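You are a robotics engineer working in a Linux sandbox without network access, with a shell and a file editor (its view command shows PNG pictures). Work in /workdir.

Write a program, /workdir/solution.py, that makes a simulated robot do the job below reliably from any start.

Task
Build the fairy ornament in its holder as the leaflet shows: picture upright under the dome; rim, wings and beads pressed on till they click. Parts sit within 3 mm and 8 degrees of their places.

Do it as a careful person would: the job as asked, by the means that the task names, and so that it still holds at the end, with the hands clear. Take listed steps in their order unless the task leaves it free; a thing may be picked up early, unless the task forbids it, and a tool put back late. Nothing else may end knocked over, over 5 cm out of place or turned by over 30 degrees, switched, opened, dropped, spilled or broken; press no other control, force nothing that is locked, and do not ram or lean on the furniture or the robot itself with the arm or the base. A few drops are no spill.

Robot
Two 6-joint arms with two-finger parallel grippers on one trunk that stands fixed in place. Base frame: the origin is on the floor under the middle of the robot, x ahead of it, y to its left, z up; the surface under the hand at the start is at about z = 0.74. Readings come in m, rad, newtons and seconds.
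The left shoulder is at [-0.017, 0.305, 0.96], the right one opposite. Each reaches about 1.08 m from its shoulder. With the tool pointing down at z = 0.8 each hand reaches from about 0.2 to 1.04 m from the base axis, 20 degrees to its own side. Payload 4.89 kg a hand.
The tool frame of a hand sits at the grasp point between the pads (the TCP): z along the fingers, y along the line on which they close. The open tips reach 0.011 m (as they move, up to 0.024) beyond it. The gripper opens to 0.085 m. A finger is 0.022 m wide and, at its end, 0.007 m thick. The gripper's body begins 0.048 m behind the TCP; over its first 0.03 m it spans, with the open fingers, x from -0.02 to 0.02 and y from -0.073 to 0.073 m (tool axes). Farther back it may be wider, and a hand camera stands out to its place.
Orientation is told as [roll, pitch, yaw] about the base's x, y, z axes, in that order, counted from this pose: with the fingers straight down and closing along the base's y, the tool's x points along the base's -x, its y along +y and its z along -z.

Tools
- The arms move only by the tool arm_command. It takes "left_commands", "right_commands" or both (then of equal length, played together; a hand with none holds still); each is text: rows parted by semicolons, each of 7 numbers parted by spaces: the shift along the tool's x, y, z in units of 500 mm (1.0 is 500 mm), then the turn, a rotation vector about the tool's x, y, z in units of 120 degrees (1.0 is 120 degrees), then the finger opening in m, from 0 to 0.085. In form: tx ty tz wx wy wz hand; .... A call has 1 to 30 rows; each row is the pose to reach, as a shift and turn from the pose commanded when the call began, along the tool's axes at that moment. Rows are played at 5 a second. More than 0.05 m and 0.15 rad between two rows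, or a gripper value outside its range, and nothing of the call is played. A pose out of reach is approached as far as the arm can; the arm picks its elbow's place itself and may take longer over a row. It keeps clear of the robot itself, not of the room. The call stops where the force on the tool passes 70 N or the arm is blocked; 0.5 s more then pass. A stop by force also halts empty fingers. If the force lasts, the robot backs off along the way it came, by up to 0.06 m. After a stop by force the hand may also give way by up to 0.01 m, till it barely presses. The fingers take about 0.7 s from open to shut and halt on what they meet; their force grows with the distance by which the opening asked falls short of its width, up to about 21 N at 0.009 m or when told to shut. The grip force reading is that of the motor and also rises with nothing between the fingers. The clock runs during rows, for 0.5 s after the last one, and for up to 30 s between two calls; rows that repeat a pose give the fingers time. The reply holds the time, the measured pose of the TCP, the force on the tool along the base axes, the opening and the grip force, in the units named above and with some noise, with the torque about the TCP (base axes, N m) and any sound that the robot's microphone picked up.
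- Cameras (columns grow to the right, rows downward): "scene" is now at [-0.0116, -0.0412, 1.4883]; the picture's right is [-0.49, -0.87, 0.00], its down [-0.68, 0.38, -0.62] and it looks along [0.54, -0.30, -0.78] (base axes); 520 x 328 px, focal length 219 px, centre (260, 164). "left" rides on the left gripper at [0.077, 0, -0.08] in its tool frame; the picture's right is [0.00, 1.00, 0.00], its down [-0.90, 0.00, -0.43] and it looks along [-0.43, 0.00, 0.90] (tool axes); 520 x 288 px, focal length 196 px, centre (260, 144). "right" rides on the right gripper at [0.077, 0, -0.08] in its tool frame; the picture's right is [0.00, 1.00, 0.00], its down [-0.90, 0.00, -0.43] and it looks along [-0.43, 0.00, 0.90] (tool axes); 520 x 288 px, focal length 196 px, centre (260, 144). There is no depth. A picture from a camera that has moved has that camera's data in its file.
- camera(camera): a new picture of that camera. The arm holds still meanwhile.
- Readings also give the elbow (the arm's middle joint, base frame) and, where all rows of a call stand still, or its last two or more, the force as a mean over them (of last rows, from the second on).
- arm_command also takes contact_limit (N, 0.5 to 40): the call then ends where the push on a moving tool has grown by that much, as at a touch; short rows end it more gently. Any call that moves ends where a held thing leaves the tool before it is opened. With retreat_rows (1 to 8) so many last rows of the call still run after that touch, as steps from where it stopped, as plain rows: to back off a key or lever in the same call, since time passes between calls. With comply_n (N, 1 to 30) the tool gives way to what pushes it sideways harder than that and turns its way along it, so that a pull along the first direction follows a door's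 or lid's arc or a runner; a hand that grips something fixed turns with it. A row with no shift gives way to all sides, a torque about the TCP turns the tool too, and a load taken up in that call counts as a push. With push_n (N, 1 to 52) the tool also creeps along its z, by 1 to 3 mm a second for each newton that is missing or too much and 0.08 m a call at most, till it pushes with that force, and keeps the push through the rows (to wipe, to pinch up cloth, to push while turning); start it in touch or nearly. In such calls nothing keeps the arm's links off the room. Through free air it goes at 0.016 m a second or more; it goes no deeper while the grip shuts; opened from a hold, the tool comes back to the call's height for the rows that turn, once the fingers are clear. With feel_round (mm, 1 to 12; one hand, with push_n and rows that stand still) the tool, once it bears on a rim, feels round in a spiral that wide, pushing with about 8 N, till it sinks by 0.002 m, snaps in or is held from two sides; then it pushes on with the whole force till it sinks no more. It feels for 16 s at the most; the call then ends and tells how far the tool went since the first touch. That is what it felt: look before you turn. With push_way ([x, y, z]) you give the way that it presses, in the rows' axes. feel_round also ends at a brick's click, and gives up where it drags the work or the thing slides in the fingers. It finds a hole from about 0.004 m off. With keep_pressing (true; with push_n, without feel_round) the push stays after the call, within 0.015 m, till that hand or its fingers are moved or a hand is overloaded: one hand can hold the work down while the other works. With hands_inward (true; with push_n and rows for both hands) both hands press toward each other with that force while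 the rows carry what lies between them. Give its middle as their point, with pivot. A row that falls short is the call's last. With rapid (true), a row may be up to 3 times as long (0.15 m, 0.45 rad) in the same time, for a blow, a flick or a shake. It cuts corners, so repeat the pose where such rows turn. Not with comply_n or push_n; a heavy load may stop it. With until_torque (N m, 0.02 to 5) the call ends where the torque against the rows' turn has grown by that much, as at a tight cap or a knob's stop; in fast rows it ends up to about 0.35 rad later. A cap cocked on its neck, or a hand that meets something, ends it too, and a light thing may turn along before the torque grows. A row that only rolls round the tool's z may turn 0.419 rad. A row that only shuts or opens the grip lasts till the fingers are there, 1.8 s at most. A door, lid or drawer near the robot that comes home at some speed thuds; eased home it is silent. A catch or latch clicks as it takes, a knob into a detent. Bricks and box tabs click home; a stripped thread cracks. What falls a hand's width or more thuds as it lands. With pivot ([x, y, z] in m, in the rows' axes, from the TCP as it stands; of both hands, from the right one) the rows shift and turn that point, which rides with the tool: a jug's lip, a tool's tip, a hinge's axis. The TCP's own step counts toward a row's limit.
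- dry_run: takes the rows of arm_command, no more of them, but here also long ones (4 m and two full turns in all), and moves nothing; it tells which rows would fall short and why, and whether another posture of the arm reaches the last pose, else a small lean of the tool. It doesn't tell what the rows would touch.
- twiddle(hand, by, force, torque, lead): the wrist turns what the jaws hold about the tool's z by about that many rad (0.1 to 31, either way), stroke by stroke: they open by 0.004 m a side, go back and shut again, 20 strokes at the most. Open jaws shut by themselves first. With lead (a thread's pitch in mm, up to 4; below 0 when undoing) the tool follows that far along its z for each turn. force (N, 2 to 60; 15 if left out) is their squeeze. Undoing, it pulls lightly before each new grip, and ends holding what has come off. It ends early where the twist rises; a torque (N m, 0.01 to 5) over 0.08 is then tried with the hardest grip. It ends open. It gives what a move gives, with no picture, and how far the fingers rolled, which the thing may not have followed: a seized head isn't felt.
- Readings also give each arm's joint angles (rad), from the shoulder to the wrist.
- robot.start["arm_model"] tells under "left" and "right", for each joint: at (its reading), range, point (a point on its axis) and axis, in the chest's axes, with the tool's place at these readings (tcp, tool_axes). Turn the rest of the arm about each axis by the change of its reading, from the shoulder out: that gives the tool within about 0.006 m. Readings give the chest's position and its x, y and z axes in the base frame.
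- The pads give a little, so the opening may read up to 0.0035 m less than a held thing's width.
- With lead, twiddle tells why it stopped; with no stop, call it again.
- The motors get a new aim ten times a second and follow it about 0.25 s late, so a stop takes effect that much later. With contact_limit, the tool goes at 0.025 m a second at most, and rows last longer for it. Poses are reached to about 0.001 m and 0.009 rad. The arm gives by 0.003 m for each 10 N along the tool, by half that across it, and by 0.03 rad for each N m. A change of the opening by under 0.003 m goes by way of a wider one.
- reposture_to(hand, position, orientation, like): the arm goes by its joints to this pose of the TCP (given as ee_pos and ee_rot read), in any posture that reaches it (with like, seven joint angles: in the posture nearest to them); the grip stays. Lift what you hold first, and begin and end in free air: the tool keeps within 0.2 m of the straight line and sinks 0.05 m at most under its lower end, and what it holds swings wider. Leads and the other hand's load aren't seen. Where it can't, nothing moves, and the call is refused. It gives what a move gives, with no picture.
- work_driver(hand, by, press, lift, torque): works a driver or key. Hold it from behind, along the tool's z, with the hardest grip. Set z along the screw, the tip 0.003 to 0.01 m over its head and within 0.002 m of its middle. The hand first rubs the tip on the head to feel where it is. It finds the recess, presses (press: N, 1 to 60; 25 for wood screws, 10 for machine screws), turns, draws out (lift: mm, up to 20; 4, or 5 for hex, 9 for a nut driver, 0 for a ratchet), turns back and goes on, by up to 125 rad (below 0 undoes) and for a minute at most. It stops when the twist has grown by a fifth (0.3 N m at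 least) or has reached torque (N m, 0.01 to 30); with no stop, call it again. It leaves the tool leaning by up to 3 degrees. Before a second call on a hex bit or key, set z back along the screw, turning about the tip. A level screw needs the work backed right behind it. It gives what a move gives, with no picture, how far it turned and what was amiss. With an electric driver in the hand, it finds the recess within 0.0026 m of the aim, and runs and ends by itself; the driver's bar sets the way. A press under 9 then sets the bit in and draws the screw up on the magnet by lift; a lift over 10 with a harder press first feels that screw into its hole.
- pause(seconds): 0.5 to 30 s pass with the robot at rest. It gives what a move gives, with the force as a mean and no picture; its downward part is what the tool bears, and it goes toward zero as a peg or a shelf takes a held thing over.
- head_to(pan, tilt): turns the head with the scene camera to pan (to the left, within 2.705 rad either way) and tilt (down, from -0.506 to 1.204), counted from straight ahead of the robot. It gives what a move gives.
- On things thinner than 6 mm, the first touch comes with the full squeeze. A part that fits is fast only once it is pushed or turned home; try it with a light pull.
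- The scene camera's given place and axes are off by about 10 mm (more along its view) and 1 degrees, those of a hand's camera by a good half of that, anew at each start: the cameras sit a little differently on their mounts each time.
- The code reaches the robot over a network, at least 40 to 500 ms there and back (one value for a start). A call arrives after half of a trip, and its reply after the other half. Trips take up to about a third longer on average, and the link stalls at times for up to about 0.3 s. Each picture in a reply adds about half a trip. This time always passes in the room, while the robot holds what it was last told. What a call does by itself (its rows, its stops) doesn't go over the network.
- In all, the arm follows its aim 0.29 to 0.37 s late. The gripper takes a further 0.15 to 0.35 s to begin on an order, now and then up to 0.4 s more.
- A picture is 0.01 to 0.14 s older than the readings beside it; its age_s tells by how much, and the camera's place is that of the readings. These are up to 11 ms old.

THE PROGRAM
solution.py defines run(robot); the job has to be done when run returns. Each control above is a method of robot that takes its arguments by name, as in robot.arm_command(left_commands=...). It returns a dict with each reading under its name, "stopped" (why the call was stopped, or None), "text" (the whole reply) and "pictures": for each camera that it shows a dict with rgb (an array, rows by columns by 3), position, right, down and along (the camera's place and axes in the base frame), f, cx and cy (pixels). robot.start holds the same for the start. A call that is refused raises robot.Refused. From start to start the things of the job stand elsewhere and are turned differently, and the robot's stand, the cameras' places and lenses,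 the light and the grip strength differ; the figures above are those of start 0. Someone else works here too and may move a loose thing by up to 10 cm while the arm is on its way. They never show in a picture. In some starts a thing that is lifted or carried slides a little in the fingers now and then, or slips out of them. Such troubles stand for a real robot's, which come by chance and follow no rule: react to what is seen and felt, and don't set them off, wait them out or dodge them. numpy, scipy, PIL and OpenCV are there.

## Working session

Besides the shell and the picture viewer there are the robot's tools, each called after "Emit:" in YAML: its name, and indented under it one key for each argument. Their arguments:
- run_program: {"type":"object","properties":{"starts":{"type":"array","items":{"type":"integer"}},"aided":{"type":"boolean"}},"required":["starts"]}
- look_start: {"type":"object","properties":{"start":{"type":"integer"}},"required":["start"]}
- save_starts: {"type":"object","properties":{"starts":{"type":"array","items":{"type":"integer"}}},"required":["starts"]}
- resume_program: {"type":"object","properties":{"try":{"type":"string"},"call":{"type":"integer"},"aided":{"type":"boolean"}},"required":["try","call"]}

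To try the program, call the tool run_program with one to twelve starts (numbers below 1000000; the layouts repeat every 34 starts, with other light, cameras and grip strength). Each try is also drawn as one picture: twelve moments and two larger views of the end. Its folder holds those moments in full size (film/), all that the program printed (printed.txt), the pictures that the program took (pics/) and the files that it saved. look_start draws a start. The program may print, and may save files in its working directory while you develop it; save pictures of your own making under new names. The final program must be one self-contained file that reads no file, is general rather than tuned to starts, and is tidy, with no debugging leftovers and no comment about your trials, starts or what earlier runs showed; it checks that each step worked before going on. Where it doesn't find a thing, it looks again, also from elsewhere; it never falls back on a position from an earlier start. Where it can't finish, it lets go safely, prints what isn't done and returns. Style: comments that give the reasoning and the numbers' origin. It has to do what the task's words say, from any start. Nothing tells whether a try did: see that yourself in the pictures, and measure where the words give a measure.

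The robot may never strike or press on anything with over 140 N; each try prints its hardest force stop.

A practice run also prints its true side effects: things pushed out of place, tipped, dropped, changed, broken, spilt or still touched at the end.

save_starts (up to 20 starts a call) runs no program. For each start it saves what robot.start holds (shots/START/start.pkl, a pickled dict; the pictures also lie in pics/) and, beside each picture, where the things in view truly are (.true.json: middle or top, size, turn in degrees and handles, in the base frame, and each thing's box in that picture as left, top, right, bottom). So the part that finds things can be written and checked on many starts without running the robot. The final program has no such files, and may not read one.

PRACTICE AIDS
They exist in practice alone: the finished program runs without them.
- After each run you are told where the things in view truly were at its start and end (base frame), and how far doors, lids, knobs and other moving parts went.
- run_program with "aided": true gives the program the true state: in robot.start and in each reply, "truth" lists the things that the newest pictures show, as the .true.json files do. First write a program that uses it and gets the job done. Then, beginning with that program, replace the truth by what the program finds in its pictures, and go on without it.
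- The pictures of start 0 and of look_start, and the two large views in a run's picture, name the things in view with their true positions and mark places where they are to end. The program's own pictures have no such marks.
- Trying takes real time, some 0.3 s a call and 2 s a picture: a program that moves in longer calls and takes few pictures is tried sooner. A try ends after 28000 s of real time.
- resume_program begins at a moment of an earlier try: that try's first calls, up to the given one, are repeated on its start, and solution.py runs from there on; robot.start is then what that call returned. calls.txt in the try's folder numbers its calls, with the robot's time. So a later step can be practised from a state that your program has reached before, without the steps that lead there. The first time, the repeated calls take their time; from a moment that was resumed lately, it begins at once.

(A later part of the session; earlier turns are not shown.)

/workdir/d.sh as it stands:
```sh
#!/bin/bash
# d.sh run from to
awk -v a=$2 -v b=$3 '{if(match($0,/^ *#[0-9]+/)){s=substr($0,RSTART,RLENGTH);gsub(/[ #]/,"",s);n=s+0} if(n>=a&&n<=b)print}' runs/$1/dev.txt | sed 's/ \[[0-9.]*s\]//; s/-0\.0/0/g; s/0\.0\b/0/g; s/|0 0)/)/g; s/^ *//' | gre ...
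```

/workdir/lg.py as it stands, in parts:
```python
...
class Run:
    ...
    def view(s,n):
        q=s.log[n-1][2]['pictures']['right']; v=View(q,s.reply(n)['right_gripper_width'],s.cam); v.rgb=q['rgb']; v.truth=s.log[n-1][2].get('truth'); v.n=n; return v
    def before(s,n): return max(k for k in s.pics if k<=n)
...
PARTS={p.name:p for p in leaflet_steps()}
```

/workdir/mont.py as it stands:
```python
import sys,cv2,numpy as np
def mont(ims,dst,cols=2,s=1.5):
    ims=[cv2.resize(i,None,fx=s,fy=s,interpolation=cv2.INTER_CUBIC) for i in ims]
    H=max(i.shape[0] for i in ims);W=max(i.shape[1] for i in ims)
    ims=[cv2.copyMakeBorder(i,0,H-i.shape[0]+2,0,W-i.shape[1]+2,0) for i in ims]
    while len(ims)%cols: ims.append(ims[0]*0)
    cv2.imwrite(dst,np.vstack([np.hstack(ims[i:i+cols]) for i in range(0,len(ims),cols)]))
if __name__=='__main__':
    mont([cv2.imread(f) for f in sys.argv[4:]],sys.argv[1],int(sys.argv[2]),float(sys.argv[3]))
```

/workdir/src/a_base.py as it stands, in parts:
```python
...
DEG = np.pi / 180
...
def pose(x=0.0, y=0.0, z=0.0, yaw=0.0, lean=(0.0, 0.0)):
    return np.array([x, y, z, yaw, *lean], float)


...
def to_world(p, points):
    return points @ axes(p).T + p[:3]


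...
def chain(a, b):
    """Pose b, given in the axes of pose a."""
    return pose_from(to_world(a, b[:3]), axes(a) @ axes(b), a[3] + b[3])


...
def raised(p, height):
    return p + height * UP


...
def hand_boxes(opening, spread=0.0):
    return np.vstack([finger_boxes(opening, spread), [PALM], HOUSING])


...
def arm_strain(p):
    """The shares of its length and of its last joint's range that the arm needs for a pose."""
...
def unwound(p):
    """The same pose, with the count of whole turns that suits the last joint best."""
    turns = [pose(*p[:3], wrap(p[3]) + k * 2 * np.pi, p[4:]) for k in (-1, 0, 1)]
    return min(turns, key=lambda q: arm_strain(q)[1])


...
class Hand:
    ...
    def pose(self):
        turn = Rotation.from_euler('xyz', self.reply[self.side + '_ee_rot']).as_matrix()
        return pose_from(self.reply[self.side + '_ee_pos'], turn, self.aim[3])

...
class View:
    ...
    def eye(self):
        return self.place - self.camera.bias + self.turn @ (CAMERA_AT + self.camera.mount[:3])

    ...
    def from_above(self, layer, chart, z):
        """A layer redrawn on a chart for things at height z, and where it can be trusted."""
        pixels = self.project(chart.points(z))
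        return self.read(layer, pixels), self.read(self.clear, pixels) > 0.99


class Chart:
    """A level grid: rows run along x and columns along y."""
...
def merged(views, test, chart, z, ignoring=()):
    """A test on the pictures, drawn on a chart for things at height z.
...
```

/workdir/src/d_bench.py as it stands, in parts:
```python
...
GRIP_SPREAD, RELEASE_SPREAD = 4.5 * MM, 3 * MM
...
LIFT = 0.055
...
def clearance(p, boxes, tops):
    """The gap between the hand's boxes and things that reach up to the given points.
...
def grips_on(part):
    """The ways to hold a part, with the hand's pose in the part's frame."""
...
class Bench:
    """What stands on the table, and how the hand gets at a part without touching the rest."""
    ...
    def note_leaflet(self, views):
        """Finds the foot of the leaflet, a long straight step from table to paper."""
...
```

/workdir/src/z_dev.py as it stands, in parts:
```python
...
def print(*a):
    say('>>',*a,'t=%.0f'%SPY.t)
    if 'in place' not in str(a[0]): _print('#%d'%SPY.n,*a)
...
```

```bash
cd /workdir && cat src/e_job.py src/z_dev.py
```

```text
# ---------------------------------------------------------------------------------- the job

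# Heights of the grasp point over the table: for the survey, and for all travel (a held part
# then passes 56 mm over the table, which clears the ornament and the kit next to it).
SURVEY_HEIGHT, TRAVEL_HEIGHT = 0.14, 0.085
# The hand waits this far over a grip or a seat for its last look.
HOVER = 0.035
TOUCH = 4           # N; the parts click home with less
LEAST_SUPPORT = 0.5     # the share of its outline that has to show for a part to be believed
ATTEMPTS = 8


def distance(a, b):
    return np.linalg.norm(a[:2] - b[:2])


class Job:
    def __init__(self, robot):
        self.robot = robot
        self.hand = Hand(robot, 'right')
        self.camera = Camera()
        self.offsets = []
        self.bench = None
        self.survey_views = []
        self.to_do = leaflet_steps()
        self.lying = {}         # where each loose part was last seen
        self.load = None        # the part in the fingers, and its pose in the hand's axes

    # ---- moving and looking

    def picture(self):
        picture = self.robot.camera(camera='right')['pictures']['right']
        view = View(picture, self.hand.width, self.camera)
        self.offsets.append(view.place - self.hand.pose[:3])
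        self.camera.bias = np.median(self.offsets, 0)
        return view

    def boxes(self, opening):
        """The hand, together with a box round what it holds."""
        if self.load is None:
            return hand_boxes(opening)
        points = np.vstack(self.load[0].solids_at(self.load[1]))
        return np.vstack([hand_boxes(self.hand.width), [[points.min(0), points.max(0)]]])

    def go(self, *goals, **options):
        if not self.hand.move(*goals, **options):
            self.check_load()
            raise Trouble('the arm was stopped on its way')

    def check_load(self):
        if self.load is not None and self.hand.width < self.load[0].half.min():
            part, self.load = self.load[0], None
            self.lying[part] = pose(*self.hand.pose[:2], self.bench.table)
            raise Trouble('the %s slipped out of the fingers' % part.name)

    def travel(self, goal, opening=None):
        """Up, across and down; near the leaflet the hand first draws back to have room to turn."""
        height = self.bench.table + TRAVEL_HEIGHT
        up, over = (raised(p, max(0, height - p[2])) for p in (self.hand.aim, goal))
        boxes = self.boxes(max(self.hand.width, opening or 0))
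        ways = [[up, up - pose(back), over - pose(further), over]
                for back, further in itertools.product((0, 0.05, 0.1), repeat=2)]
        gaps = []
        for way in ways:
            gaps.append(min([self.bench.gaps(p, boxes)[1] for p in rows_through(way, 0.02)], default=1))
            if gaps[-1] > 0.01:
                break
        self.go(*ways[np.argmax(gaps)], goal, opening=opening, hold=2)
        self.check_load()

    def drawn_in(self, p):
        """A pose for the open hand, as much nearer the robot as reach and leaflet demand."""
        toward = SHOULDER[:2] - p[:2]
        for _ in range(80):
            if min(self.bench.gaps(p, hand_boxes(FULLY_OPEN))) > 0.012:
                break
            p = p + pose(*(0.005 * toward / np.linalg.norm(toward)))
        return p

    def look_from(self, p):
        self.travel(self.drawn_in(p), FULLY_OPEN)
        return self.picture()

    def look_at(self, part, place, earlier=()):
        """A picture of a part: steep, clear of the fingers, and well apart from earlier ones."""
        points = np.vstack(part.solids_at(place) + [at_height(place[:2] + ellipse(0.03), place[2])])
        bearing = np.arctan2(*(place[:2] - SHOULDER[:2])[::-1])
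        options = []
        for yaw, lean in itertools.product(np.arange(-150, 151, 30) * DEG, (0, 20 * DEG)):
            # The camera looks ahead, so it stands 37 mm short of the place.
            p = pose(0, 0, self.bench.table + TRAVEL_HEIGHT + 0.05 * lean, yaw, lean * heading(bearing - np.pi / 2))
            p[:2] = place[:2] - 0.037 * heading(yaw) - (axes(p) @ CAMERA_AT)[:2]
            p = self.drawn_in(p)
            sight = self.survey_views[0].moved(p)
            hidden = 1 - sight.read(sight.clear, sight.project(points)[None]).mean()
            slant = distance(sight.eye, place) / (sight.eye[2] - place[2])
            alike = sum(max(0, 1 - distance(sight.eye, view.eye) / 0.07) for view in earlier)
            options.append((8 * hidden + 3 * slant + 3 * alike + 2 * lean + abs(yaw) / 8
                            + 9 * (arm_strain(p)[1] > 0.95), p))
        return self.look_from(min(options, key=lambda option: option[0])[1])

    # ---- getting to know the bench

    def park_left_arm(self):
        """It isn't needed, so it waits high up on its own side, out of the right arm's way."""
        left = Hand(self.robot, 'left')
        left.move(pose(*left.aim[:2], 1.09), pose(0.42, 0.48, 1.09))

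    def find_holder(self):
        """Looks over the right arm's part of the table from 0.3 m up till the holder shows."""
        for x, y in ((0.58, -0.35), (0.68, -0.2), (0.68, -0.55), (0.45, -0.1)):
            self.go(pose(x, y, STATED_TABLE + 0.3), opening=FULLY_OPEN, hold=2)
            view = self.picture()
            score, holder = match_holder(view, (x + 0.12, y), 0.35, 3 * MM, np.arange(-90, 90, 10) * DEG)
            if score > 0.4:
                self.bench = Bench(holder)
                self.bench.note_leaflet([view])
                return [view]
        raise Trouble("the holder isn't to be seen")

    def measure_holder(self, views):
        """Pictures from all round tell the camera's true mount from the holder's true pose."""
        holder = self.bench.holder
        close = []
        # The hand's yaw and lean (degrees), how far it stands past the holder and how high (m).
        for yaw, lean, past, height in ((0, 0, 0.03, 0.1), (0, -20, 0, 0.075), (90, 25, 0.05, 0.055),
                                        (90, -20, 0, 0.075), (0, 0, 0.03, 0.06),
                                        (-90, 25, 0.05, 0.055), (-90, -20, 0, 0.075)):
            close.append(self.look_from(pose(*(holder[:2] + past * heading(yaw * DEG)), holder[2] + height,
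                                             yaw * DEG, lean * DEG * heading((yaw + 90) * DEG))))
            if len(close) == 1:
                holder = match_holder(close[0], holder, 0.14, MM, holder[3] + np.arange(-10, 11, 2) * DEG)[1]
        holder, miss = calibrate(close, holder)
        if miss > 0.35:
            # The back looks nearly the same from its other end, but fits half as well.
            holder, miss = min((calibrate(close, holder + pose(yaw=turn)) for turn in (np.pi, 0)),
                               key=lambda fit: fit[1])
            holder, miss = calibrate(close, holder)
        self.bench = Bench(holder)
        self.bench.note_leaflet(views + close)
        self.survey()
        # The survey's pictures from far to the side pin down the holder's yaw.
        holder, miss = calibrate(close + [v for v in self.survey_views
                                          if abs(v.eye[0] - holder[0]) < 0.2], holder)
        if miss > 0.6:
            raise Trouble("the holder doesn't match its model")
        self.bench = Bench(holder)
        self.bench.note_leaflet(self.survey_views)

    def survey(self, shift=(0, 0)):
        """Nine pictures that cover the table round the holder."""
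        middle, z = self.bench.holder[:2] + shift, self.bench.table + SURVEY_HEIGHT
        self.survey_views = [self.look_from(pose(*(middle + (x, y)), z))
                             for row, x in enumerate((0.115, -0.05, -0.22))
                             for y in (-0.3, -0.03, 0.24)[::(-1) ** row]]

    def candidates(self, part):
        return self.bench.search(part, self.survey_views, self.bench.chart, 5)

    def note_parts(self):
        for part in self.to_do:
            for found in self.candidates(part):
                if not any(type(other) is type(part) and distance(found, p) < 0.015
                           for other, p in self.lying.items()):
                    self.lying[part] = found
                    break

    # ---- finding a part

    def guesses(self, part):
        """Where to look for a part: where it was last seen, then what new surveys suggest."""
        if part in self.lying:
            yield self.lying[part]
        for shift in ((0, 0), (-0.07, -0.1), (-0.03, 0.1)):
            self.survey(shift)
            yield from self.candidates(part)[:5]

    def find(self, part):
        """Close pictures of the part and its pose in them; no pictures if it is nowhere."""
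        give = np.array([0.01, 0.01, 0.004, 0.5, part.tilts, part.tilts])
        for guess in self.guesses(part):
            for _ in range(3):
                view = self.look_at(part, guess)
                # Someone may have moved it by 10 cm.
                rough = self.bench.search(part, [view], Chart(guess, 0.13, 1.5 * MM), 3)[:4]
                fits = sorted((part.fit([view], p, give) for p in rough),
                              key=lambda fit: 2 * distance(fit[0], guess) - fit[1])
                fits = [found for found, support in fits if support > LEAST_SUPPORT]
                if not fits:
                    break
                guess, near = fits[0], distance(fits[0], guess) < 0.03
                if not near:
                    continue
                self.lying[part] = guess
                if not isinstance(part, Dome):
                    return [view], guess
                # One picture of the dome's ring can't tell a lean or a height from a turn.
                views = [view, self.look_at(part, guess, [view])]
                return views, self.measure(part, views, [p for p in fits if distance(p, guess) < 0.03])
        return [], None

    def measure(self, part, views, starts):
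        """The part's pose from two or more pictures, if the newest still shows it there."""
        give = np.array([0.01, 0.01, 0.01, 0.5, part.tilts, part.tilts])
        found, support = max((part.fit(views, p, give) for p in starts), key=lambda fit: fit[1])
        # Most likely it lies flat on the table or on the rest, whose heights are known.
        for level, within in ((0, 4 * MM), (LOW_THING, 1.5 * MM)):
            if tilt(found) < 6 * DEG and abs(found[2] - self.bench.table - level) < within:
                found, _ = part.fit(views, pose(*found[:2], self.bench.table + level, found[3]),
                                    np.array([0.003, 0.003, 1e-5, 0.1, 1e-4, 1e-4]), reaches=(2.5, 1.5))
        # A small shift since the earlier pictures shows in the newest alone.
        newest, support = part.fit(views[-1:], found, np.array([0.002, 0.002, 1e-5, 0.02, 1e-4, 1e-4]),
                                   reaches=(4, 2.5, 1.5))
        if support < LEAST_SUPPORT - 0.1 or distance(newest, found) > 2.5 * MM:
            raise Trouble("the %s isn't where it was a moment ago" % part.name)
        self.lying[part] = found
        return found

    # ---- handling a part

    def free_spot(self, views):
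        return self.bench.free_spot(self.survey_views + views, self.lying.values())

    def pick(self, part, views, lying, may_seat):
        """Takes the part up; returns the plan that the grip belongs to."""
        hovering = None
        for _ in range(4):
            self.bench.note_clutter(self.survey_views + views, part, lying)
            plan = self.bench.plan(part, lying, lambda: self.free_spot(views), may_seat)
            if hovering is not None and np.linalg.norm((plan.pick - hovering)[3:]) < 35 * DEG:
                break
            hovering = plan.pick
            self.travel(raised(plan.pick, HOVER), plan.width + 2 * GRIP_SPREAD)
            views.append(self.picture())
            lying = self.measure(part, views, [lying])
        above = raised(plan.pick, part.height + 4 * MM)
        self.go(raised(plan.pick, HOVER), opening=plan.width + 2 * GRIP_SPREAD)
        if self.hand.move(above, step=4 * MM, hold=1, contact_limit=TOUCH):
            self.hand.settle(above, 0.7 * MM)
            way = plan.pick - above
            if self.hand.move(self.hand.aim + way, step=2 * MM, hold=1, contact_limit=TOUCH):
                self.hand.settle(plan.pick, 1.2 * MM)
            else:
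                self.hand.move(raised(self.hand.aim, 0.5 * MM))
        if self.hand.pose[2] > plan.pick[2] + 2.5 * MM:
            self.bench.blocked.append(plan.pick)
            raise Trouble('the fingers met something beside the %s' % part.name)
        self.hand.grip(0)
        # The pads give, so the opening reads up to 3.5 mm less than the part's width.
        if not -4 * MM < self.hand.width - plan.width < 2.5 * MM:
            self.hand.grip(plan.width + 2 * GRIP_SPREAD)
            raise Trouble("the fingers didn't close on the %s" % part.name)
        held = chain(inverse(self.hand.pose), chain(plan.pick, plan.held))
        held[1] = plan.held[1]      # the fingers have drawn it to their middle
        self.load = part, held
        self.go(raised(self.hand.aim, HOVER), step=0.012)
        return plan

    def hand_for(self, goal):
        """The hand's pose that brings its load to a pose."""
        return unwound(chain(goal, inverse(self.load[1])))

    def inspect_load(self):
        """Measures how the part sits in the fingers now, since it may have slid."""
        part, held = self.load
        view = self.picture()
        # As a rule it has kept its height and is level, which makes the rest of the fit sharp.
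        steady, support = part.fit([view], held, np.array([0.003, 0.0005, 1e-4, 0.1, 0.003, 0.003]), view.hand)
        slid, better = part.fit([view], held, np.array([0.005, 0.0005, 0.005, 0.3, 0.02, part.tilts]),
                                view.hand, (12, 8, 5, 3, 1.5))
        if better > support + 0.1 and (np.linalg.norm((slid - held)[:3]) > 1.5 * MM or tilt(slid - held) > 4 * DEG):
            steady, support = slid, better
        elif distance(steady, held) < 1.5 * MM:
            # Then it has not moved at all, and both measurements are as good as each other.
            steady = (steady + held) / 2
        if support > LEAST_SUPPORT:
            self.load = part, steady
        return support > LEAST_SUPPORT

    def lower(self, goal):
        """Lowers the load onto a pose till it touches; tells how far above that it has stopped."""
        put = self.hand_for(goal)
        room = self.load[0].entry + 2 * MM
        above = raised(put, room)
        self.go(raised(put, max(room, self.hand.aim[2] - put[2])))
        if self.hand.move(above, step=4 * MM, hold=1, contact_limit=TOUCH):
            self.hand.settle(above)
            self.hand.move(raised(self.hand.aim, -room - 4 * MM), step=MM, hold=1, contact_limit=TOUCH)
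        self.check_load()
        return self.hand.pose[2] - put[2]

    def let_go(self):
        self.hand.grip(min(self.hand.width + 2 * RELEASE_SPREAD + MM, FULLY_OPEN))
        self.load = None
        self.hand.move(raised(self.hand.aim, HOVER), step=0.008, hold=2)

    def lay_down(self, goal):
        part = self.load[0]
        self.travel(raised(self.hand_for(goal), HOVER))
        self.inspect_load()
        if abs(self.lower(goal)) > 5 * MM:
            raise Trouble("the %s didn't come down on the bare table" % part.name)
        self.lying[part] = goal
        self.let_go()

    def press_on(self):
        """Brings the load to its seat, and lets go once it is home."""
        part = self.load[0]
        seat = self.bench.seat(part)
        for _ in range(3):
            self.travel(raised(self.hand_for(seat), HOVER))
            # A bead hardly shows against the steel, but it finds its peg by feel.
            if not self.inspect_load() and not isinstance(part, Bead):
                break
            put = self.hand_for(seat)
            if tilt(put) > 12 * DEG or min(self.bench.gaps(put, hand_boxes(self.hand.width))) < -2 * MM:
                break
            self.hand.clicked = False
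            high = self.lower(seat)
            if high > part.entry + 3 * MM:
                continue
            if not self.hand.clicked and (part.click or high > 1.5 * MM):
                self.hand.move(self.hand.aim, hold=2, push_n=8, feel_round=3,
                               push_way=list(-(axes(self.hand.aim) @ TOOL)[2]))
                self.check_load()
                high = self.hand.pose[2] - put[2]
            if self.hand.clicked if part.click else high < 1.5 * MM:
                self.let_go()
                return
        raise Trouble("the %s didn't go home" % part.name)

    def shows_on_seat(self, part, view):
        """Whether a picture shows the part within the task's 3 mm and 8 degrees of its seat."""
        seat = self.bench.seat(part)
        found, support = part.fit([view], seat, np.array([0.003, 0.003, 1e-4, 0.04, 0.003, 0.003]))
        if isinstance(part, Oval):
            # Its outline is the same upside down, but its colours are not.
            rough = part.search([view], Chart(seat, 0.04, MM), seat[2], 1, True)
            if not any(distance(p, seat) < 0.008 and abs(wrap(p[3] - seat[3])) < 45 * DEG for p in rough):
                return False
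        return (support > LEAST_SUPPORT - 0.15 and distance(found, seat) < 2.5 * MM
                and abs(found[3] - seat[3]) < 7 * DEG)

    def check_seated(self, part):
        self.lying[part] = self.bench.seat(part)
        if not (self.shows_on_seat(part, self.picture())
                or self.shows_on_seat(part, self.look_at(part, self.lying[part]))):
            raise Trouble("the %s doesn't sit right" % part.name)

    def recover(self):
        """After a trouble, lays a held part on the table."""
        avoiding = list(self.lying.values())
        while self.load is not None and len(avoiding) < len(self.lying) + 3:
            spot = self.bench.free_spot(self.survey_views, avoiding)
            avoiding.append(spot)
            try:
                self.lay_down(chain(pose(*spot, self.bench.table), pose(yaw=self.load[1][3])))
            except Trouble as trouble:
                print(trouble)

    def handle(self, part, to_seat):
        """Takes a part to its seat, or only out of the way; tries anew after a trouble."""
        for _ in range(ATTEMPTS):
            try:
                views, lying = self.find(part)
                if not views:
                    break
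                plan = self.pick(part, views, lying, to_seat)
                if plan.final:
                    self.press_on()
                    self.check_seated(part)
                    return
                self.lay_down(plan.goal)
                if not to_seat:
                    return
            except Trouble as trouble:
                print(trouble)
                self.recover()
        raise Trouble('giving up on the %s' % part.name)

    def build(self):
        self.park_left_arm()
        self.measure_holder(self.find_holder())
        self.note_parts()
        while self.to_do:
            part = self.to_do[0]
            # The wings stand out over the table, so what lies there is moved away first.
            for other in self.to_do[1:]:
                if other in self.lying and self.bench.overhangs(part, other, self.lying[other]):
                    self.handle(other, to_seat=False)
            self.handle(part, to_seat=True)
            self.bench.add(part.solids_at(self.bench.seat(part)))
            self.lying.pop(self.to_do.pop(0))
            print('the %s is in place' % part.name)

    def withdraw(self):
        self.recover()
        self.hand.move(pose(*self.hand.aim[:2], max(self.hand.aim[2], STATED_TABLE + 0.2), self.hand.aim[3]))


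def run(robot):
    job = Job(robot)
    try:
        job.build()
    except (Trouble, robot.Refused) as trouble:
        print(trouble)
    job.withdraw()
    if job.to_do:
        print('not done: ' + ', '.join(part.name for part in job.to_do))


# ---- development tail
import pickle,time,traceback
np.set_printoptions(suppress=True,precision=1,linewidth=200)
LOG=[]; OUT=[]
def say(*a): OUT.append(' '.join(str(x) for x in a))
def show(p): return 'None' if p is None else '(%.1f %.1f %.1f|%.1f|%.1f %.1f)'%(*(p[:3]*1000),*(p[3:]/DEG))
class Spy:
    def __init__(s,r): s.r=r; s.start=r.start; s.Refused=r.Refused; s.n=0; s.t=0
    def __getattr__(s,name):
        def call(**k):
            o=getattr(s.r,name)(**k); s.n+=1
            LOG.append((name,k,o)); s.t=o.get('t',s.t)
            ex=[l for l in o['text'].split('\n') if not l.startswith(('t:','left','right_','chest','head','right joints'))]
            if name!='camera' and ex: say('    #%d'%s.n,'; '.join('TOUCH' if 'changed by as' in e else e[:170] for e in ex))
            if name=='camera': say('  #%d picture'%s.n)
            return o
        return call
def spy(cls,name,fmt):
    f=getattr(cls,name)
    def g(self,*a,**k):
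        t=time.process_time(); r=f(self,*a,**k); say('  ',name,fmt(self,r,*a,**k),'[%.1fs]'%(time.process_time()-t)); return r
    setattr(cls,name,g)
spy(Part,'fit',lambda s,r,v,st,*a,**k:'%s n%d %s -> %s q%.2f'%(s.name,len(v),show(st),show(r[0]),r[1]))
FITS=[]; _fit=Part.fit
def fit(s,v,st,give,frame=None,*a,**k):
    r=_fit(s,v,st,give,frame,*a,**k); FITS.append((SPY.n,s.name,st,r[0],frame,r[1])); return r
Part.fit=fit
spy(Job,'shows_on_seat',lambda s,r,*a:r)
spy(Bench,'plan',lambda s,r,*a:'pick %s w%.0f final %s put %s'%(show(r.pick),r.width*1000,r.final,show(unwound(chain(r.goal,inverse(r.held))))))
spy(Job,'lower',lambda s,r,g:'high %.1f clicked %s w %.1f off %s'%(r*1000,s.hand.clicked,s.hand.width*1000,(s.hand.pose-s.hand_for(g))[:2]*1000))
spy(Job,'pick',lambda s,r,*a:'held %s w %.1f'%(show(s.load[1]),s.hand.width*1000))
spy(Job,'measure_holder',lambda s,r,*a:'%s mount %s foot %s'%(show(s.bench.holder),s.camera.mount*1000,show(s.bench.foot)))
spy(Job,'note_parts',lambda s,r:' '.join('%s%s'%(p.name[:6],show(q)) for p,q in s.lying.items()))
_print=print
def print(*a):
    say('>>',*a,'t=%.0f'%SPY.t)
    if 'in place' not in str(a[0]): _print('#%d'%SPY.n,*a)
_run=run; _init=Job.__init__
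def init(s,r): global JOB; JOB=s; _init(s,r)
Job.__init__=init
def run(robot):
    global SPY
    SPY=Spy(robot)
    try: _run(SPY)
    except Exception: _print(traceback.format_exc()[-900:])
    finally:
        _print('calls',SPY.n,'t',SPY.t,'cpu %.0f'%time.process_time(),'left',len(JOB.to_do))
        open('dev.txt','w').write('\n'.join(OUT)+'\n')
        pickle.dump(dict(start=robot.start,log=LOG,fits=FITS,mount=JOB.camera.mount,bias=JOB.camera.bias,white=JOB.camera.white,holder=JOB.bench and JOB.bench.holder),open('log.pkl','wb'))
```

```bash
cd /workdir && cat lg.py sf.py st.py lay.py; ls runs; ls runs/012_start73 runs/012_start73/film; cat runs/012_start73/printed.txt | tail -30
```

```text
from ds import *
class Run:
    def __init__(s,r):
        d=pickle.load(open(glob.glob('runs/'+r+'*')[-1]+'/log.pkl','rb')); s.d=d; s.log=d['log']; s.cam=Camera(); s.cam.mount,s.cam.bias,s.cam.white=d['mount'],d['bias'],d['white']; s.holder=d['holder']
        s.pics=[k+1 for k,l in enumerate(s.log) if l[0]=='camera']
    def reply(s,n):
        while 'right_gripper_width' not in s.log[n-1][2]: n-=1
        return s.log[n-1][2]
    def view(s,n):
        q=s.log[n-1][2]['pictures']['right']; v=View(q,s.reply(n)['right_gripper_width'],s.cam); v.rgb=q['rgb']; v.truth=s.log[n-1][2].get('truth'); v.n=n; return v
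    def before(s,n): return max(k for k in s.pics if k<=n)
    def after(s,n): return min(k for k in s.pics if k>=n)
def crop(v,m,size,out=300):
    m=np.round(m).astype(int); return cv2.resize(cv2.copyMakeBorder(v.rgb[...,::-1],300,300,300,300,0)[m[1]+300-size:m[1]+300+size,m[0]+300-size:m[0]+300+size],(out,out),interpolation=cv2.INTER_CUBIC),m
def draw(part,v,p,size=None,out=300):
    P,u,n=part.outline(v,p); _,f,_,_=part.sightings(v,p,1.5); size=size or int(np.ptp(u,axis=0).max()*.6+10)
    im,m=crop(v,(u.min(0)+u.max(0))/2,size,out); k=out/2/size
    for pts,c in((u,(0,0,255)),(f,(255,255,0))):
        for q in ((pts-m+size+.5)*k).astype(int):
            if (q>=0).all(): im[q[1]:q[1]+2,q[0]:q[0]+2]=c
    return im
PARTS={p.name:p for p in leaflet_steps()}
from lg import *
# sf.py run n1 n2 ... : last fit drawn on each picture ; nF = full picture
R=Run(sys.argv[1]); ims=[]
for a in sys.argv[2:]:
    n=int(a.rstrip('F')); v=R.view(R.before(n)); F=[f for f in R.d['fits'] if f[0]==v.n]
    if a.endswith('F') or not F: im=cv2.resize(v.rgb[...,::-1],None,fx=300/288,fy=300/288)
    else:
        f=max(F[::-1],key=lambda f:f[5]); im=draw(PARTS[f[1]],v,f[3] if f[4] is None else chain(f[4],f[3]))
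    im=im.copy(); cv2.putText(im,str(v.n),(3,15),0,.5,(255,255,255),1); ims.append(im)
rows=[[]]
for im in ims:
    if sum(i.shape[1] for i in rows[-1])+im.shape[1]>1500: rows.append([])
    rows[-1].append(im)
mont([np.hstack(r) for r in rows],'v/a.png',1,1)
from lg import *
import re
for r in sorted(glob.glob('runs/'+sys.argv[1]+'*')):
    R=Run(r[5:]); out=[]
    for n,name,st,p,fr,q in R.d['fits']:
        seat=chain(R.holder,PARTS[name].place)
        if fr is None and np.abs(st-seat).max()<1e-9:
            h=R.view(n).hand; d=to_local(h,p[:3])-to_local(h,seat[:3]); out.append('%s[%d] %.1f,%.1f/%.0f'%(name[:3],h[3]/DEG,d[0]*1000,d[1]*1000,(p[3]-seat[3])/DEG))
    print(r[5:],(R.holder[:3]*1000).round(1),(R.cam.mount*1000).round(1)); print('   ',*out)
import json,glob,pickle,numpy as np,cv2
from mont import mont
def things(s):
    T={}
    for f in glob.glob(f'shots/{s}/pics/*.true.json'):
        for t in json.load(open(f))['things']: T[(t['name'],tuple(t['centre']))]=t
    return list(T.values())
def holder(T):
    f=min(t['centre'] for t in T if t['name']=='picket fence'); return [f[0]+.06,f[1]-.365]
if __name__=='__main__':
  ims=[];A=[]
  for s in range(34):
    T=things(s); H=holder(T)
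    im=np.full((170,290,3),255,np.uint8); k=330
    P=lambda x,y:(int(145-(y-H[1]-.03)*k),int(80-(x-H[0])*k))
    cv2.rectangle(im,P(H[0]+.084,H[1]+.056),P(H[0]-.084,H[1]-.056),(100,150,200),-1)
    cv2.line(im,P(H[0]+.195,H[1]+.165),P(H[0]+.195,H[1]-.255),(0,0,0),2)
    cv2.circle(im,P(.06,-.42),int(.92*k),(0,0,255),1)
    for t in T:
        n=t['name'];c=t['centre'];sz=t['size']
        col={'pink':(150,80,255),'purp':(200,50,130),'gree':(0,150,0),'yell':(0,210,230),'pear':(90,90,90),'glas':(255,150,0),'bras':(0,120,170),'dryi':(100,150,200),'dust':(0,0,255)}.get(n[:4],(0,0,0))
        if n=='ornament back': continue
        a=np.radians(t['yaw']);R=np.array([[np.cos(a),-np.sin(a)],[np.sin(a),np.cos(a)]])
        if n[:4] in('glas','bras','dust','pear'):
            u=np.linspace(0,6.28,24);V=np.c_[np.cos(u),np.sin(u)]*sz[:2]/2
        else: V=np.array([[1,1],[1,-1],[-1,-1],[-1,1]])*sz[:2]/2
        cv2.polylines(im,[np.array([P(*v) for v in V@R.T+c[:2]])],True,col,1,cv2.LINE_AA)
    cv2.putText(im,'%d (%.2f)'%(s,H[0]),(2,12),0,.45,(0,0,0),1); ims.append(im)
    st=pickle.load(open(f'shots/{s}/start.pkl','rb')); A.append(np.r_[st['left_ee_pos'],st['right_ee_pos'],st['right_ee_rot'],st['left_ee_rot']])
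  mont(ims,'v/a.png',6,1)
  print(np.min(A,0),np.max(A,0))
003_start6
004_start0
005_start0
006_start0
007_start0
008_start1
008_start6
008_start7
009_start23
009_start31
009_start39
009_start49
009_start52
009_start60
010_start9
011_start36
011_start41
011_start55
011_start57
011_start65
011_start86
012_start40
012_start48
012_start51
012_start55
012_start62
012_start65
012_start73
012_start99
runs/012_start73:
calls.txt
dev.txt
film
film.png
log.pkl
pics
printed.txt
solution.py

runs/012_start73/film:
00_0s.png
01_18s.png
02_40s.png
03_73s.png
04_91s.png
05_111s.png
06_127s.png
07_155s.png
08_184s.png
09_225s.png
10_269s.png
11_302s.png
#83 the hand has no room at the rim
#89 the hand has no room at the rim
#95 the hand has no room at the rim
#101 the hand has no room at the rim
#107 the hand has no room at the rim
#113 the hand has no room at the rim
#119 the hand has no room at the rim
#125 the hand has no room at the rim
#125 giving up on the rim
#126 not done: rim, pink wing, purple wing, yellow wing, green wing, top bead, upper tail bead, lower tail bead
calls 126 t 301.9 cpu 48 left 8
```

```bash
cd /workdir && ./d.sh 012_start73 0 84 | grep -v 'picture' | grep -E 'measure_holder|note_parts|plan|rim|>>' | head -30; python3 sf.py 012_start73 83F 81F 82F; cat ds.py mont.py; cat t14.py
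```

```text
measure_holder (709.8 -370 757.7|0) mount [-2.6  3.3 -7.3  1.3  5.9  4. ] foot (907.8 -364.0 739.7|1.0)
note_parts oval(633.8 -194.0 757.7|30) dome(811.8 -234.0 739.7|90) rim(925.8 -74.0 739.7|150) pink w(859.8 -134.0 739.7|100) purple(813.8 -504.0 739.7|240) yellow(741.8 -
plan pick (634.4 -194.4 781.3|30.6|0.7 -0.2) w42 final True put (709.8 -370 784.3|0)
plan pick (634.6 -194.1 781.3|30.5) w42 final True put (709.8 -370 784.3|0)
>> the oval is in place t=99
plan pick (810.9 -235.1 763.0|85.9) w42 final True put (709.8 -370 790|0)
plan pick (810.9 -235.1 763.0|85.9) w42 final True put (709.8 -370 790|0)
>> the dome is in place t=141
fit rim n1 (927.3 -74.0 739.7|120) -> (927.5 -73.3 738.7|125.6|5.9 0.2) q1.00
plan pick (926.1 -74.0 765.5|-55.3|-20.3 -18.2) w55 final False put (559.5 -558.9 766.5|-24.4|-13.2 -29.1)
fit rim n2 (927.5 -73.3 738.7|125.6|5.9 0.2) -> (927.2 -74.7 740|121.3|0 -0.2) q0.88
fit rim n2 (927.2 -74.7 739.7|121.3) -> (927.3 -74.7 739.7|121.6) q0.91
fit rim n1 (927.3 -74.7 739.7|121.6) -> (926.7 -74.7 739.7|121.6) q0.99
>> the hand has no room at the rim t=158
import pickle,time,glob,sys
from mont import mont
SRC=''.join(open(f).read() for f in sorted(glob.glob('src/[a-e]_*.py')))
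exec(SRC)
np.set_printoptions(suppress=True,precision=2,linewidth=170)
RUNS=sorted(glob.glob('runs/00[89]_*'))
import os
def load(r):
    L=pickle.load(open(r+'/log.pkl','rb')); cam=Camera(); V=[View(q,q['read']['right_gripper_width'],cam) for q in L]
    cam.bias=np.median([v.place-q['read']['right_ee_pos'] for v,q in zip(V,L)],0)
    for v,q in zip(V,L): v.tag=q['tag']; v.truth=q['truth']; v.rgb=q['rgb']
    if os.path.exists(r+'/cal.npy'): x=np.load(r+'/cal.npy'); cam.mount=x[:6]; h=x[6:]
    else:
        H=[t for q in L for t in q['truth'] if t['name']=='ornament back'][0]['centre']
        U=[v for v in V if v.tag=='holder']; h,m=calibrate(U,pose(H[0],H[1],.758))
        h,m=calibrate(U+[v for v in V if v.tag=='survey' and abs(v.eye[0]-H[0])<.2],h); np.save(r+'/cal.npy',np.r_[cam.mount,h])
    for v in V: v.clear=v.beside_fingers()
    return V,h
BOSS={'pink wing':(-16.1,-23.4),'purple wing':(-16.1,23.4),'yellow wing':(13,-15.2),'green wing':(13,15.2)}
def truth(views):
    T={}
    for v in views:
        for t in v.truth:
            p=pose(*t['centre'][:2],t['centre'][2]-t['size'][2]/2,wrap((t['yaw']+90)*DEG))
            if t['name'] in BOSS: p[:2]=to_world(p,np.r_[BOSS[t['name']],0]*MM)[:2]
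            T[t['name'],round(p[0],2),round(p[1],2)]=p
    return [(k[0],p) for k,p in T.items()]
import sys,cv2,numpy as np
def mont(ims,dst,cols=2,s=1.5):
    ims=[cv2.resize(i,None,fx=s,fy=s,interpolation=cv2.INTER_CUBIC) for i in ims]
    H=max(i.shape[0] for i in ims);W=max(i.shape[1] for i in ims)
    ims=[cv2.copyMakeBorder(i,0,H-i.shape[0]+2,0,W-i.shape[1]+2,0) for i in ims]
    while len(ims)%cols: ims.append(ims[0]*0)
    cv2.imwrite(dst,np.vstack([np.hstack(ims[i:i+cols]) for i in range(0,len(ims),cols)]))
if __name__=='__main__':
    mont([cv2.imread(f) for f in sys.argv[4:]],sys.argv[1],int(sys.argv[2]),float(sys.argv[3]))
from ds import *
import lay
rng=np.random.default_rng(int(sys.argv[1]))
NM={'oval':'dusted clay oval','dome':'glass dome','rim':'brass rim'}
for s in range(int(sys.argv[1]),34,2):
    T=lay.things(s); H=lay.holder(T); b=Bench(pose(*H,.758))
    b.leaflet=np.array([(H[0]+.195+h*.3,H[1]+y,.74+h) for y in np.arange(-.23,.23,.005) for h in np.arange(.01,.28,.015)])
    out=[]; t0=time.time(); n=0
    for part in leaflet_steps():
        C=[t for t in T if t['name']==NM.get(part.name,'pearl bead' if 'bead' in part.name else part.name)]
        if C:
            t=C[0]; T.remove(t); n+=1
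            p=pose(*t['centre'][:2],.74 if part.name!='oval' else .758,rng.uniform(-3.14,3.14))
            if t['name'] in BOSS: p[:2]=to_world(p,np.r_[BOSS[t['name']],0]*MM)[:2]
            if part.name=='dome' and t['centre'][2]>.755: p[2]=.755
            ch=Chart(p,.13,.002); m=np.zeros(ch.shape)
            for o in T:
                if o['name']!='ornament back': m=np.maximum(m,ch.fill([to_world(pose(*o['centre'],o['yaw']*DEG),at_height(ellipse(np.array(o['size'][:2])/2),0))]))
            b.clutter=b.tops(ch,m*LOW_THING)
            try:
                pl=b.plan(part,p,0,np.array([min(H[0]-.1,.7),H[1]-.2]))
                put=unwound(chain(pl.goal,inverse(pl.held))); bx=hand_boxes(pl.width,GRIP_SPREAD)
                r=b.risk(pl.pick,bx,True); r2=b.risk(put,hand_boxes(pl.width,RELEASE_SPREAD))
                if not pl.final or r>2.5 or r2>2.5: out.append('%s%s r%.1f/%.1f lean%.0f'%(part.name[:6],'' if pl.final else ' ASIDE',r,r2,tilt(pl.pick)/DEG))
                if s<2: print('   ',part.name,round(pl.pick[3]/DEG),round(put[3]/DEG),round(r,2),round(r2,2),'gap',round(clearance(put,hand_boxes(pl.width,RELEASE_SPREAD),b.ornament)*1000,1),pl.held[:3]*1000)
            except Trouble as e: out.append('!!'+str(e))
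        b.add(part.solids_at(b.seat(part)))
    print(s,'%.1fs/part'%((time.time()-t0)/n),*out,sep=' | ',flush=True)
```

View /workdir/runs/012_start73/film.png

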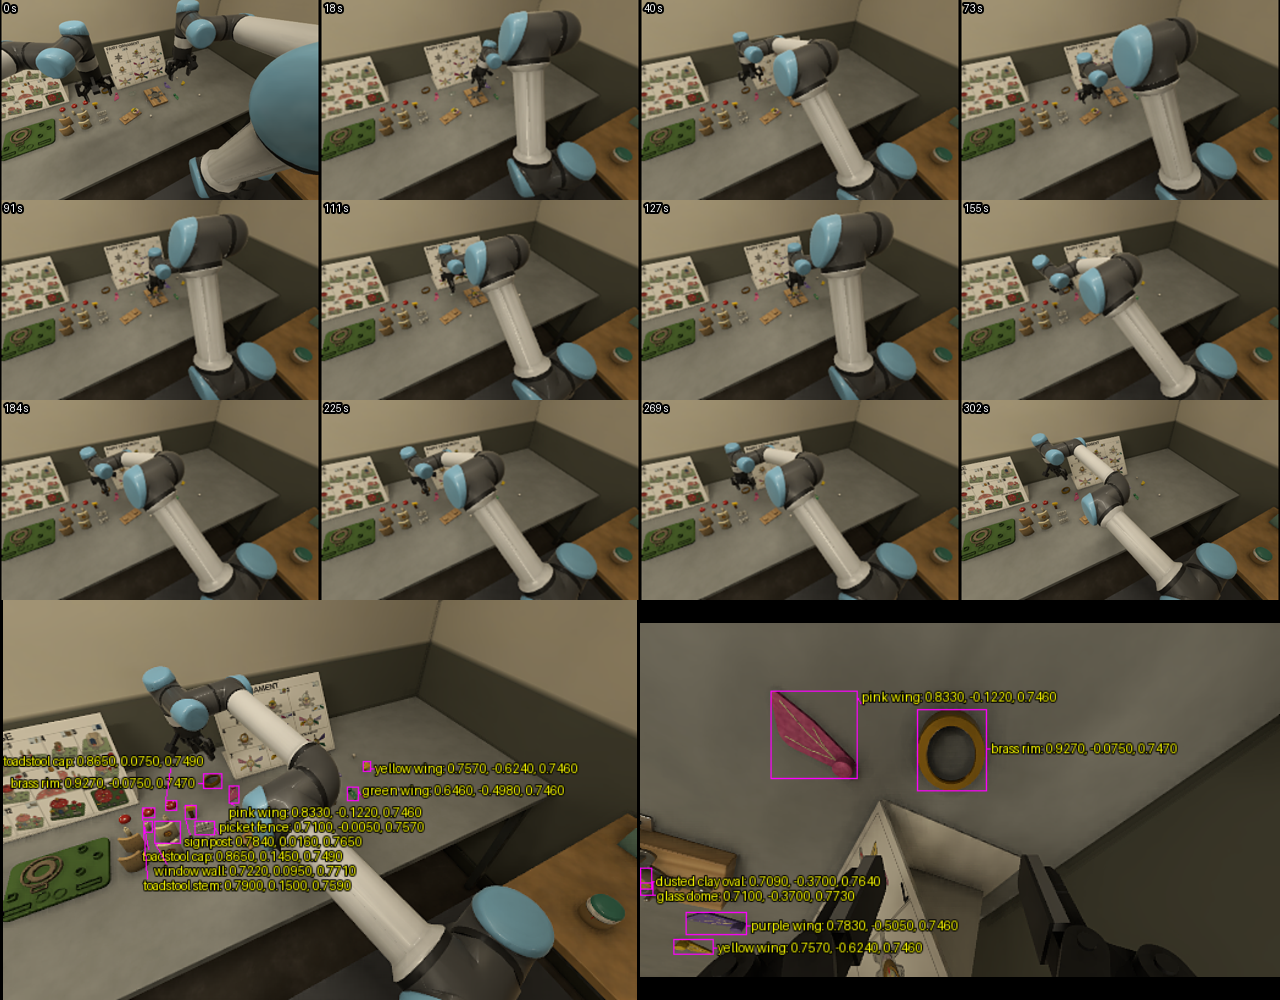

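```bash
cd /workdir && cat > t18.py <<'E'
from lg import *
R=Run('012_start73')
print(R.pics)
V=[R.view(n) for n in R.pics]
b=Bench(R.holder); sv=V[8:17]; b.note_leaflet(sv); print(b.foot)
rim=PARTS['rim']; p=pose(.9273,-.0747,.7397,121.6*DEG)
for g in grips_on(rim):
    h=unwound(chain(p,g.hand)); bx=hand_boxes(g.width,GRIP_SPREAD)
    print(round(g.angle/DEG),g.lean,g.shift,round(h[3]/DEG),np.round(arm_strain(h),3),np.round(arm_strain(raised(h,LIFT)),3),round(clearance(h,bx,b.leaflet)*1000,1))
ch=Chart((.9,-.3),(.15,.4),.001)
im=sum(merged(sv,lambda i:i[...,k],ch,b.table)[...,None]*np.eye(3)[2-k] for k in range(3))
v=R.view(83-1 if 82 in R.pics else R.before(83))
im2=v.from_above(v.image,ch,b.table)[0][...,::-1]
out=[]
for i in (im,im2):
    i=np.clip(i*120,0,255).astype(np.uint8)
    for y in (-.21,.21):
        q=(to_world(b.foot,np.array([0,y,0]))[:2]-ch.corner)/ch.cell; cv2.circle(i,(int(q[1]),int(q[0])),3,(0,0,255),1)
    out.append(i[::-1,::-1].copy())
mont(out,'v/a.png',1,1.5)
E
python3 t18.py
```

```text
[3, 5, 7, 9, 11, 13, 15, 17, 19, 21, 23, 25, 27, 29, 31, 33, 35, 37, 39, 46, 52, 54, 56, 58, 67, 77, 80, 83, 86, 89, 92, 95, 98, 101, 104, 107, 110, 113, 116, 119, 122, 125]
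[ 0.91 -0.36  0.74  0.02  0.    0.  ]
0 0 0 122 [1.03 0.65] [1.04 0.65] -28.3
0 0 -5 122 [1.03 0.65] [1.04 0.65] -28.4
0 8 -4 122 [1.03 0.64] [1.03 0.64] -24.4
0 16 -7 122 [1.02 0.63] [1.03 0.63] -17.5
0 24 -8 122 [1.02 0.62] [1.02 0.62] -5.3
0 32 -8 122 [1.01 0.61] [1.02 0.61] 15.5
0 0 5 122 [1.03 0.65] [1.04 0.65] -28.0
0 -8 4 122 [1.04 0.66] [1.05 0.66] -28.4
0 -16 7 122 [1.05 0.68] [1.06 0.68] -33.7
0 -24 8 122 [1.06 0.69] [1.07 0.69] -44.8
0 -32 8 122 [1.07 0.72] [1.08 0.72] -36.4
90 0 0 -148 [1.03 0.98] [1.04 0.98] -14.2
90 0 -5 -148 [1.04 0.98] [1.04 0.98] -12.3
90 8 -4 -148 [0.99 0.97] [1.   0.97] -18.0
90 16 -7 -148 [0.95 0.97] [0.96 0.97] -17.9
90 24 -8 -148 [0.92 0.97] [0.92 0.97] -18.7
90 32 -8 -148 [0.89 0.98] [0.89 0.98] -19.0
90 0 5 -148 [1.03 0.98] [1.03 0.98] -15.2
90 -8 4 -148 [1.07 0.98] [1.08 0.98] -2.6
90 -16 7 -148 [1.12 0.99] [1.12 0.99] 5.5
90 -24 8 -148 [1.17 0.99] [1.17 0.99] 17.8
90 -32 8 -148 [1.21 1.  ] [1.22 1.  ] 32.7
180 0 0 -58 [1.03 0.43] [1.04 0.43] 10.0
180 0 -5 -58 [1.03 0.44] [1.04 0.44] 15.0
180 8 -4 -58 [1.04 0.42] [1.05 0.42] 0.3
180 16 -7 -58 [1.05 0.41] [1.06 0.41] -33.7
180 24 -8 -58 [1.06 0.39] [1.07 0.39] -44.8
180 32 -8 -58 [1.07 0.37] [1.08 0.37] -36.4
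180 0 5 -58 [1.03 0.43] [1.04 0.43] 5.7
180 -8 4 -58 [1.03 0.45] [1.03 0.45] 23.1
180 -16 7 -58 [1.02 0.46] [1.03 0.46] 22.5
180 -24 8 -58 [1.02 0.46] [1.02 0.46] 28.0
180 -32 8 -58 [1.01 0.47] [1.02 0.47] 27.0
270 0 0 32 [1.03 0.11] [1.04 0.11] -14.2
270 0 -5 32 [1.03 0.11] [1.03 0.11] -15.2
270 8 -4 32 [1.07 0.1 ] [1.08 0.1 ] -2.6
270 16 -7 32 [1.12 0.1 ] [1.12 0.1 ] 5.5
270 24 -8 32 [1.17 0.09] [1.17 0.09] 12.4
270 32 -8 32 [1.21 0.08] [1.22 0.08] 12.4
270 0 5 32 [1.04 0.11] [1.04 0.11] -12.3
270 -8 4 32 [0.99 0.11] [1.   0.11] -18.0
270 -16 7 32 [0.95 0.11] [0.96 0.11] -17.9
270 -24 8 32 [0.92 0.11] [0.92 0.11] -18.7
270 -32 8 32 [0.89 0.11] [0.89 0.11] -19.0
```

View /workdir/v/a.png

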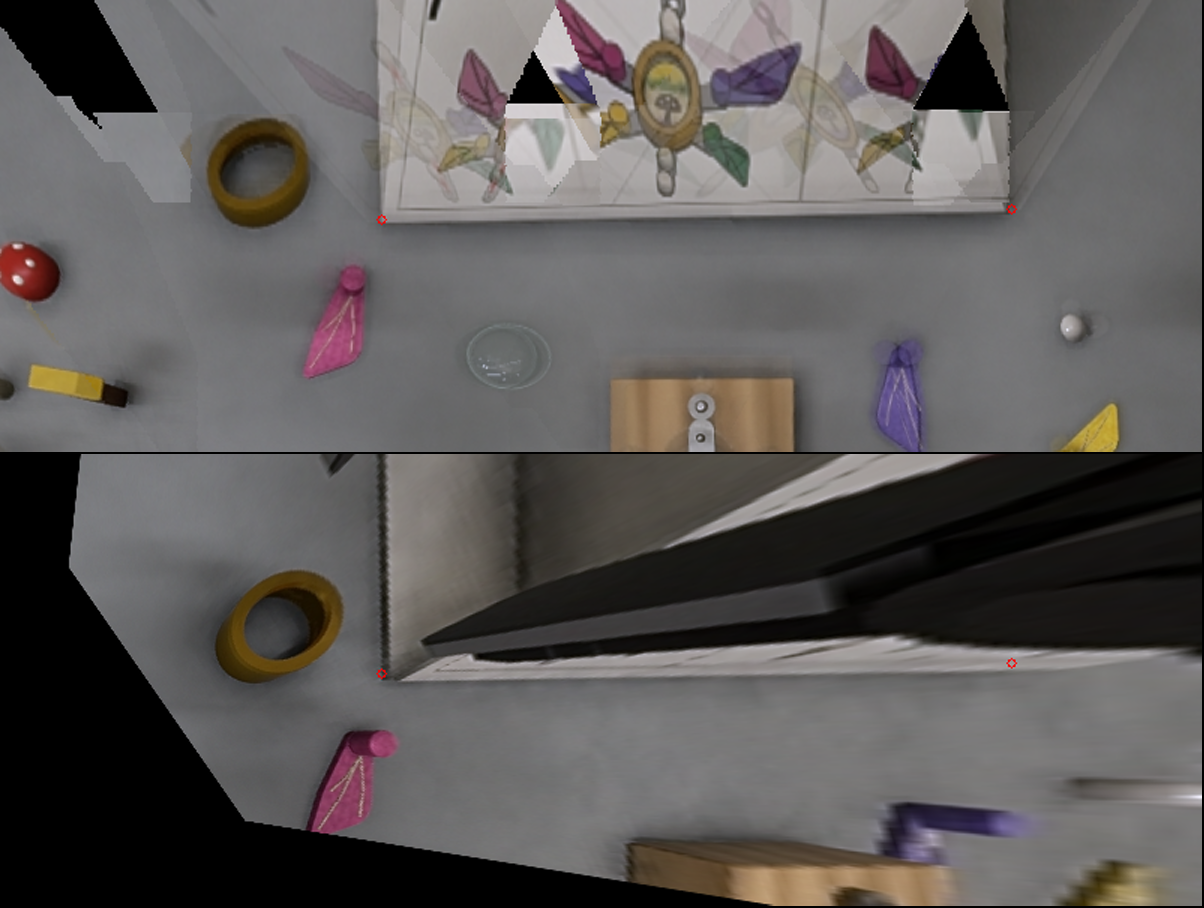

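```bash
cd /workdir && for r in runs/01*; do echo "== $r"; grep -v 'in place' $r/printed.txt | cut -c1-100 | uniq -f1 | head -12; done; grep -l "left the" runs/0*/dev.txt
```

```text
== runs/010_start9
calls 242 t 466.0 cpu 48 left 0
== runs/011_start36
calls 345 t 637.5 cpu 91 left 0
== runs/011_start41
calls 257 t 505.9 cpu 55 left 0
== runs/011_start55
#190 the purple wing didn't go home
#301 the fingers didn't close on the purple wing
#312 the purple wing didn't go home
#323 giving up on the purple wing
#324 not done: purple wing, yellow wing, green wing, top bead, upper tail bead, lower tail bead
calls 324 t 637.2 cpu 81 left 6
== runs/011_start57
calls 244 t 488.7 cpu 50 left 0
== runs/011_start65
#61 the fingers didn't close on the dome
#129 giving up on the dome
#130 not done: dome, rim, pink wing, purple wing, yellow wing, green wing, top bead, upper tail bead
calls 130 t 270.4 cpu 42 left 9
== runs/011_start86
#132 the pink wing slipped out of the fingers
#193 the purple wing slipped out of the fingers
calls 336 t 636.0 cpu 78 left 0
== runs/012_start40
#110 the pink wing slipped out of the fingers
#121 the fingers didn't close on the pink wing
#177 giving up on the pink wing
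#178 not done: pink wing, purple wing, yellow wing, green wing, top bead, upper tail bead, lower tai
calls 178 t 390.4 cpu 59 left 7
== runs/012_start48
calls 260 t 526.2 cpu 61 left 0
== runs/012_start51
#61 the dome isn't where it was a moment ago
calls 285 t 532.7 cpu 78 left 0
== runs/012_start55
#250 the fingers didn't close on the top bead
calls 313 t 634.8 cpu 84 left 0
== runs/012_start62
#213 the top bead slipped out of the fingers
calls 298 t 551.3 cpu 67 left 0
== runs/012_start65
#138 the pink wing slipped out of the fingers
#174 the purple wing slipped out of the fingers
calls 291 t 678.9 cpu 76 left 0
== runs/012_start73
#83 the hand has no room at the rim
#125 giving up on the rim
#126 not done: rim, pink wing, purple wing, yellow wing, green wing, top bead, upper tail bead, lowe
calls 126 t 301.9 cpu 48 left 8
== runs/012_start99
calls 301 t 560.3 cpu 67 left 0
runs/011_start86/dev.txt
runs/012_start40/dev.txt
runs/012_start62/dev.txt
runs/012_start65/dev.txt
```

```bash
cd /workdir && ./d.sh 012_start40 98 122 220; sed -n 105,116p runs/012_start40/calls.txt | cut -c1-200; python3 sf.py 012_start40 112F 114 116 118 125 127
```

```text
#99 picture
fit rim n1 (659.8 -320.1 761.0|0) -> (659.2 -320.2 761.0|-0.7|0 -0.1) q0.87
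shows_on_seat True
>> the rim is in place t=197
#101 picture
fit pink wing n1 (693.3 -466.6 740|190) -> (690.9 -466.1 738.2|193.9|-0.8 0.1) q0.99
plan pick (691.0 -465.7 767.5|88.9|-0.8 0.1) w16 final True put (677.9 -277.6 790.2|-105.0)
#103 picture
fit pink wing n2 (690.9 -466.1 738.2|193.9|-0.8 0.1) -> (690.6 -465.5 739.5|194.1|-1.1 1.0) q0.98
fit pink wing n2 (690.6 -465.5 740|194.1) -> (690.6 -465.6 740|194.0) q0.98
fit pink wing n1 (690.6 -465.6 740|194.0) -> (690.7 -465.2 740|193.9) q0.99
plan pick (690.6 -465.6 769.2|89.0) w16 final True put (677.9 -277.6 790.2|-105.0)
pick held (0.6 0 -29.2|-255.2|0.1 -0.1) w 15.2
#110 stopped in row 9 (right hand): the held thing left the tool; the commanded pose is now the measured one
>> the pink wing slipped out of the fingers t=221
#112 picture
fit pink wing n1 (651.3 -439.4 740|210) -> (652.5 -440.4 743.5|206.0|-0.5 -2.6) q0.62
fit pink wing n1 (669.3 -499.4 740|50) -> (666.9 -498.2 736.7|50.8|2.3 35.9) q0.46
fit pink wing n1 (649.8 -491.9 740|20) -> (646.1 -483.4 739.7|2.1|-3.7 8.7) q0.41
#114 picture
fit pink wing n1 (652.5 -437.4 740|210) -> (654.7 -440.9 742.3|204.3|-0.2 -14.4) q0.65
fit pink wing n1 (666.0 -498.9 740|40) -> (668.6 -499.9 737.1|36.2|-18.8 -6.3) q0.54
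fit pink wing n1 (684.0 -507.9 740|70) -> (681.4 -504.5 738.6|69.8|5.0 10.8) q0.47
plan pick (647.5 -440.8 770.6|84.3|-0.2 -14.4) w16 final True put (677.9 -277.6 790.2|-120)
#116 picture
fit pink wing n2 (654.7 -440.9 742.3|204.3|-0.2 -14.4) -> (653.4 -441.1 747.5|204.7|5.3 -15.0) q0.56
fit pink wing n1 (653.4 -441.1 747.5|204.7|5.3 -15.0) -> (653.3 -441.3 747.5|204.7|5.3 -15.0) q0.51
plan pick (645.8 -443.7 775.6|84.7|5.3 -15.0) w16 final True put (677.9 -277.6 790.2|-120)
>> the fingers didn't close on the pink wing t=246
105 211.0 s arm_command
106 212.3 s arm_command
107 215.2 s arm_command
108 217.1 s arm_command
109 218.5 s arm_command
110 221.1 s arm_command
111 225.2 s arm_command
112 225.5 s camera
113 227.9 s arm_command
114 228.1 s camera
115 234.3 s arm_command
116 234.6 s camera
```

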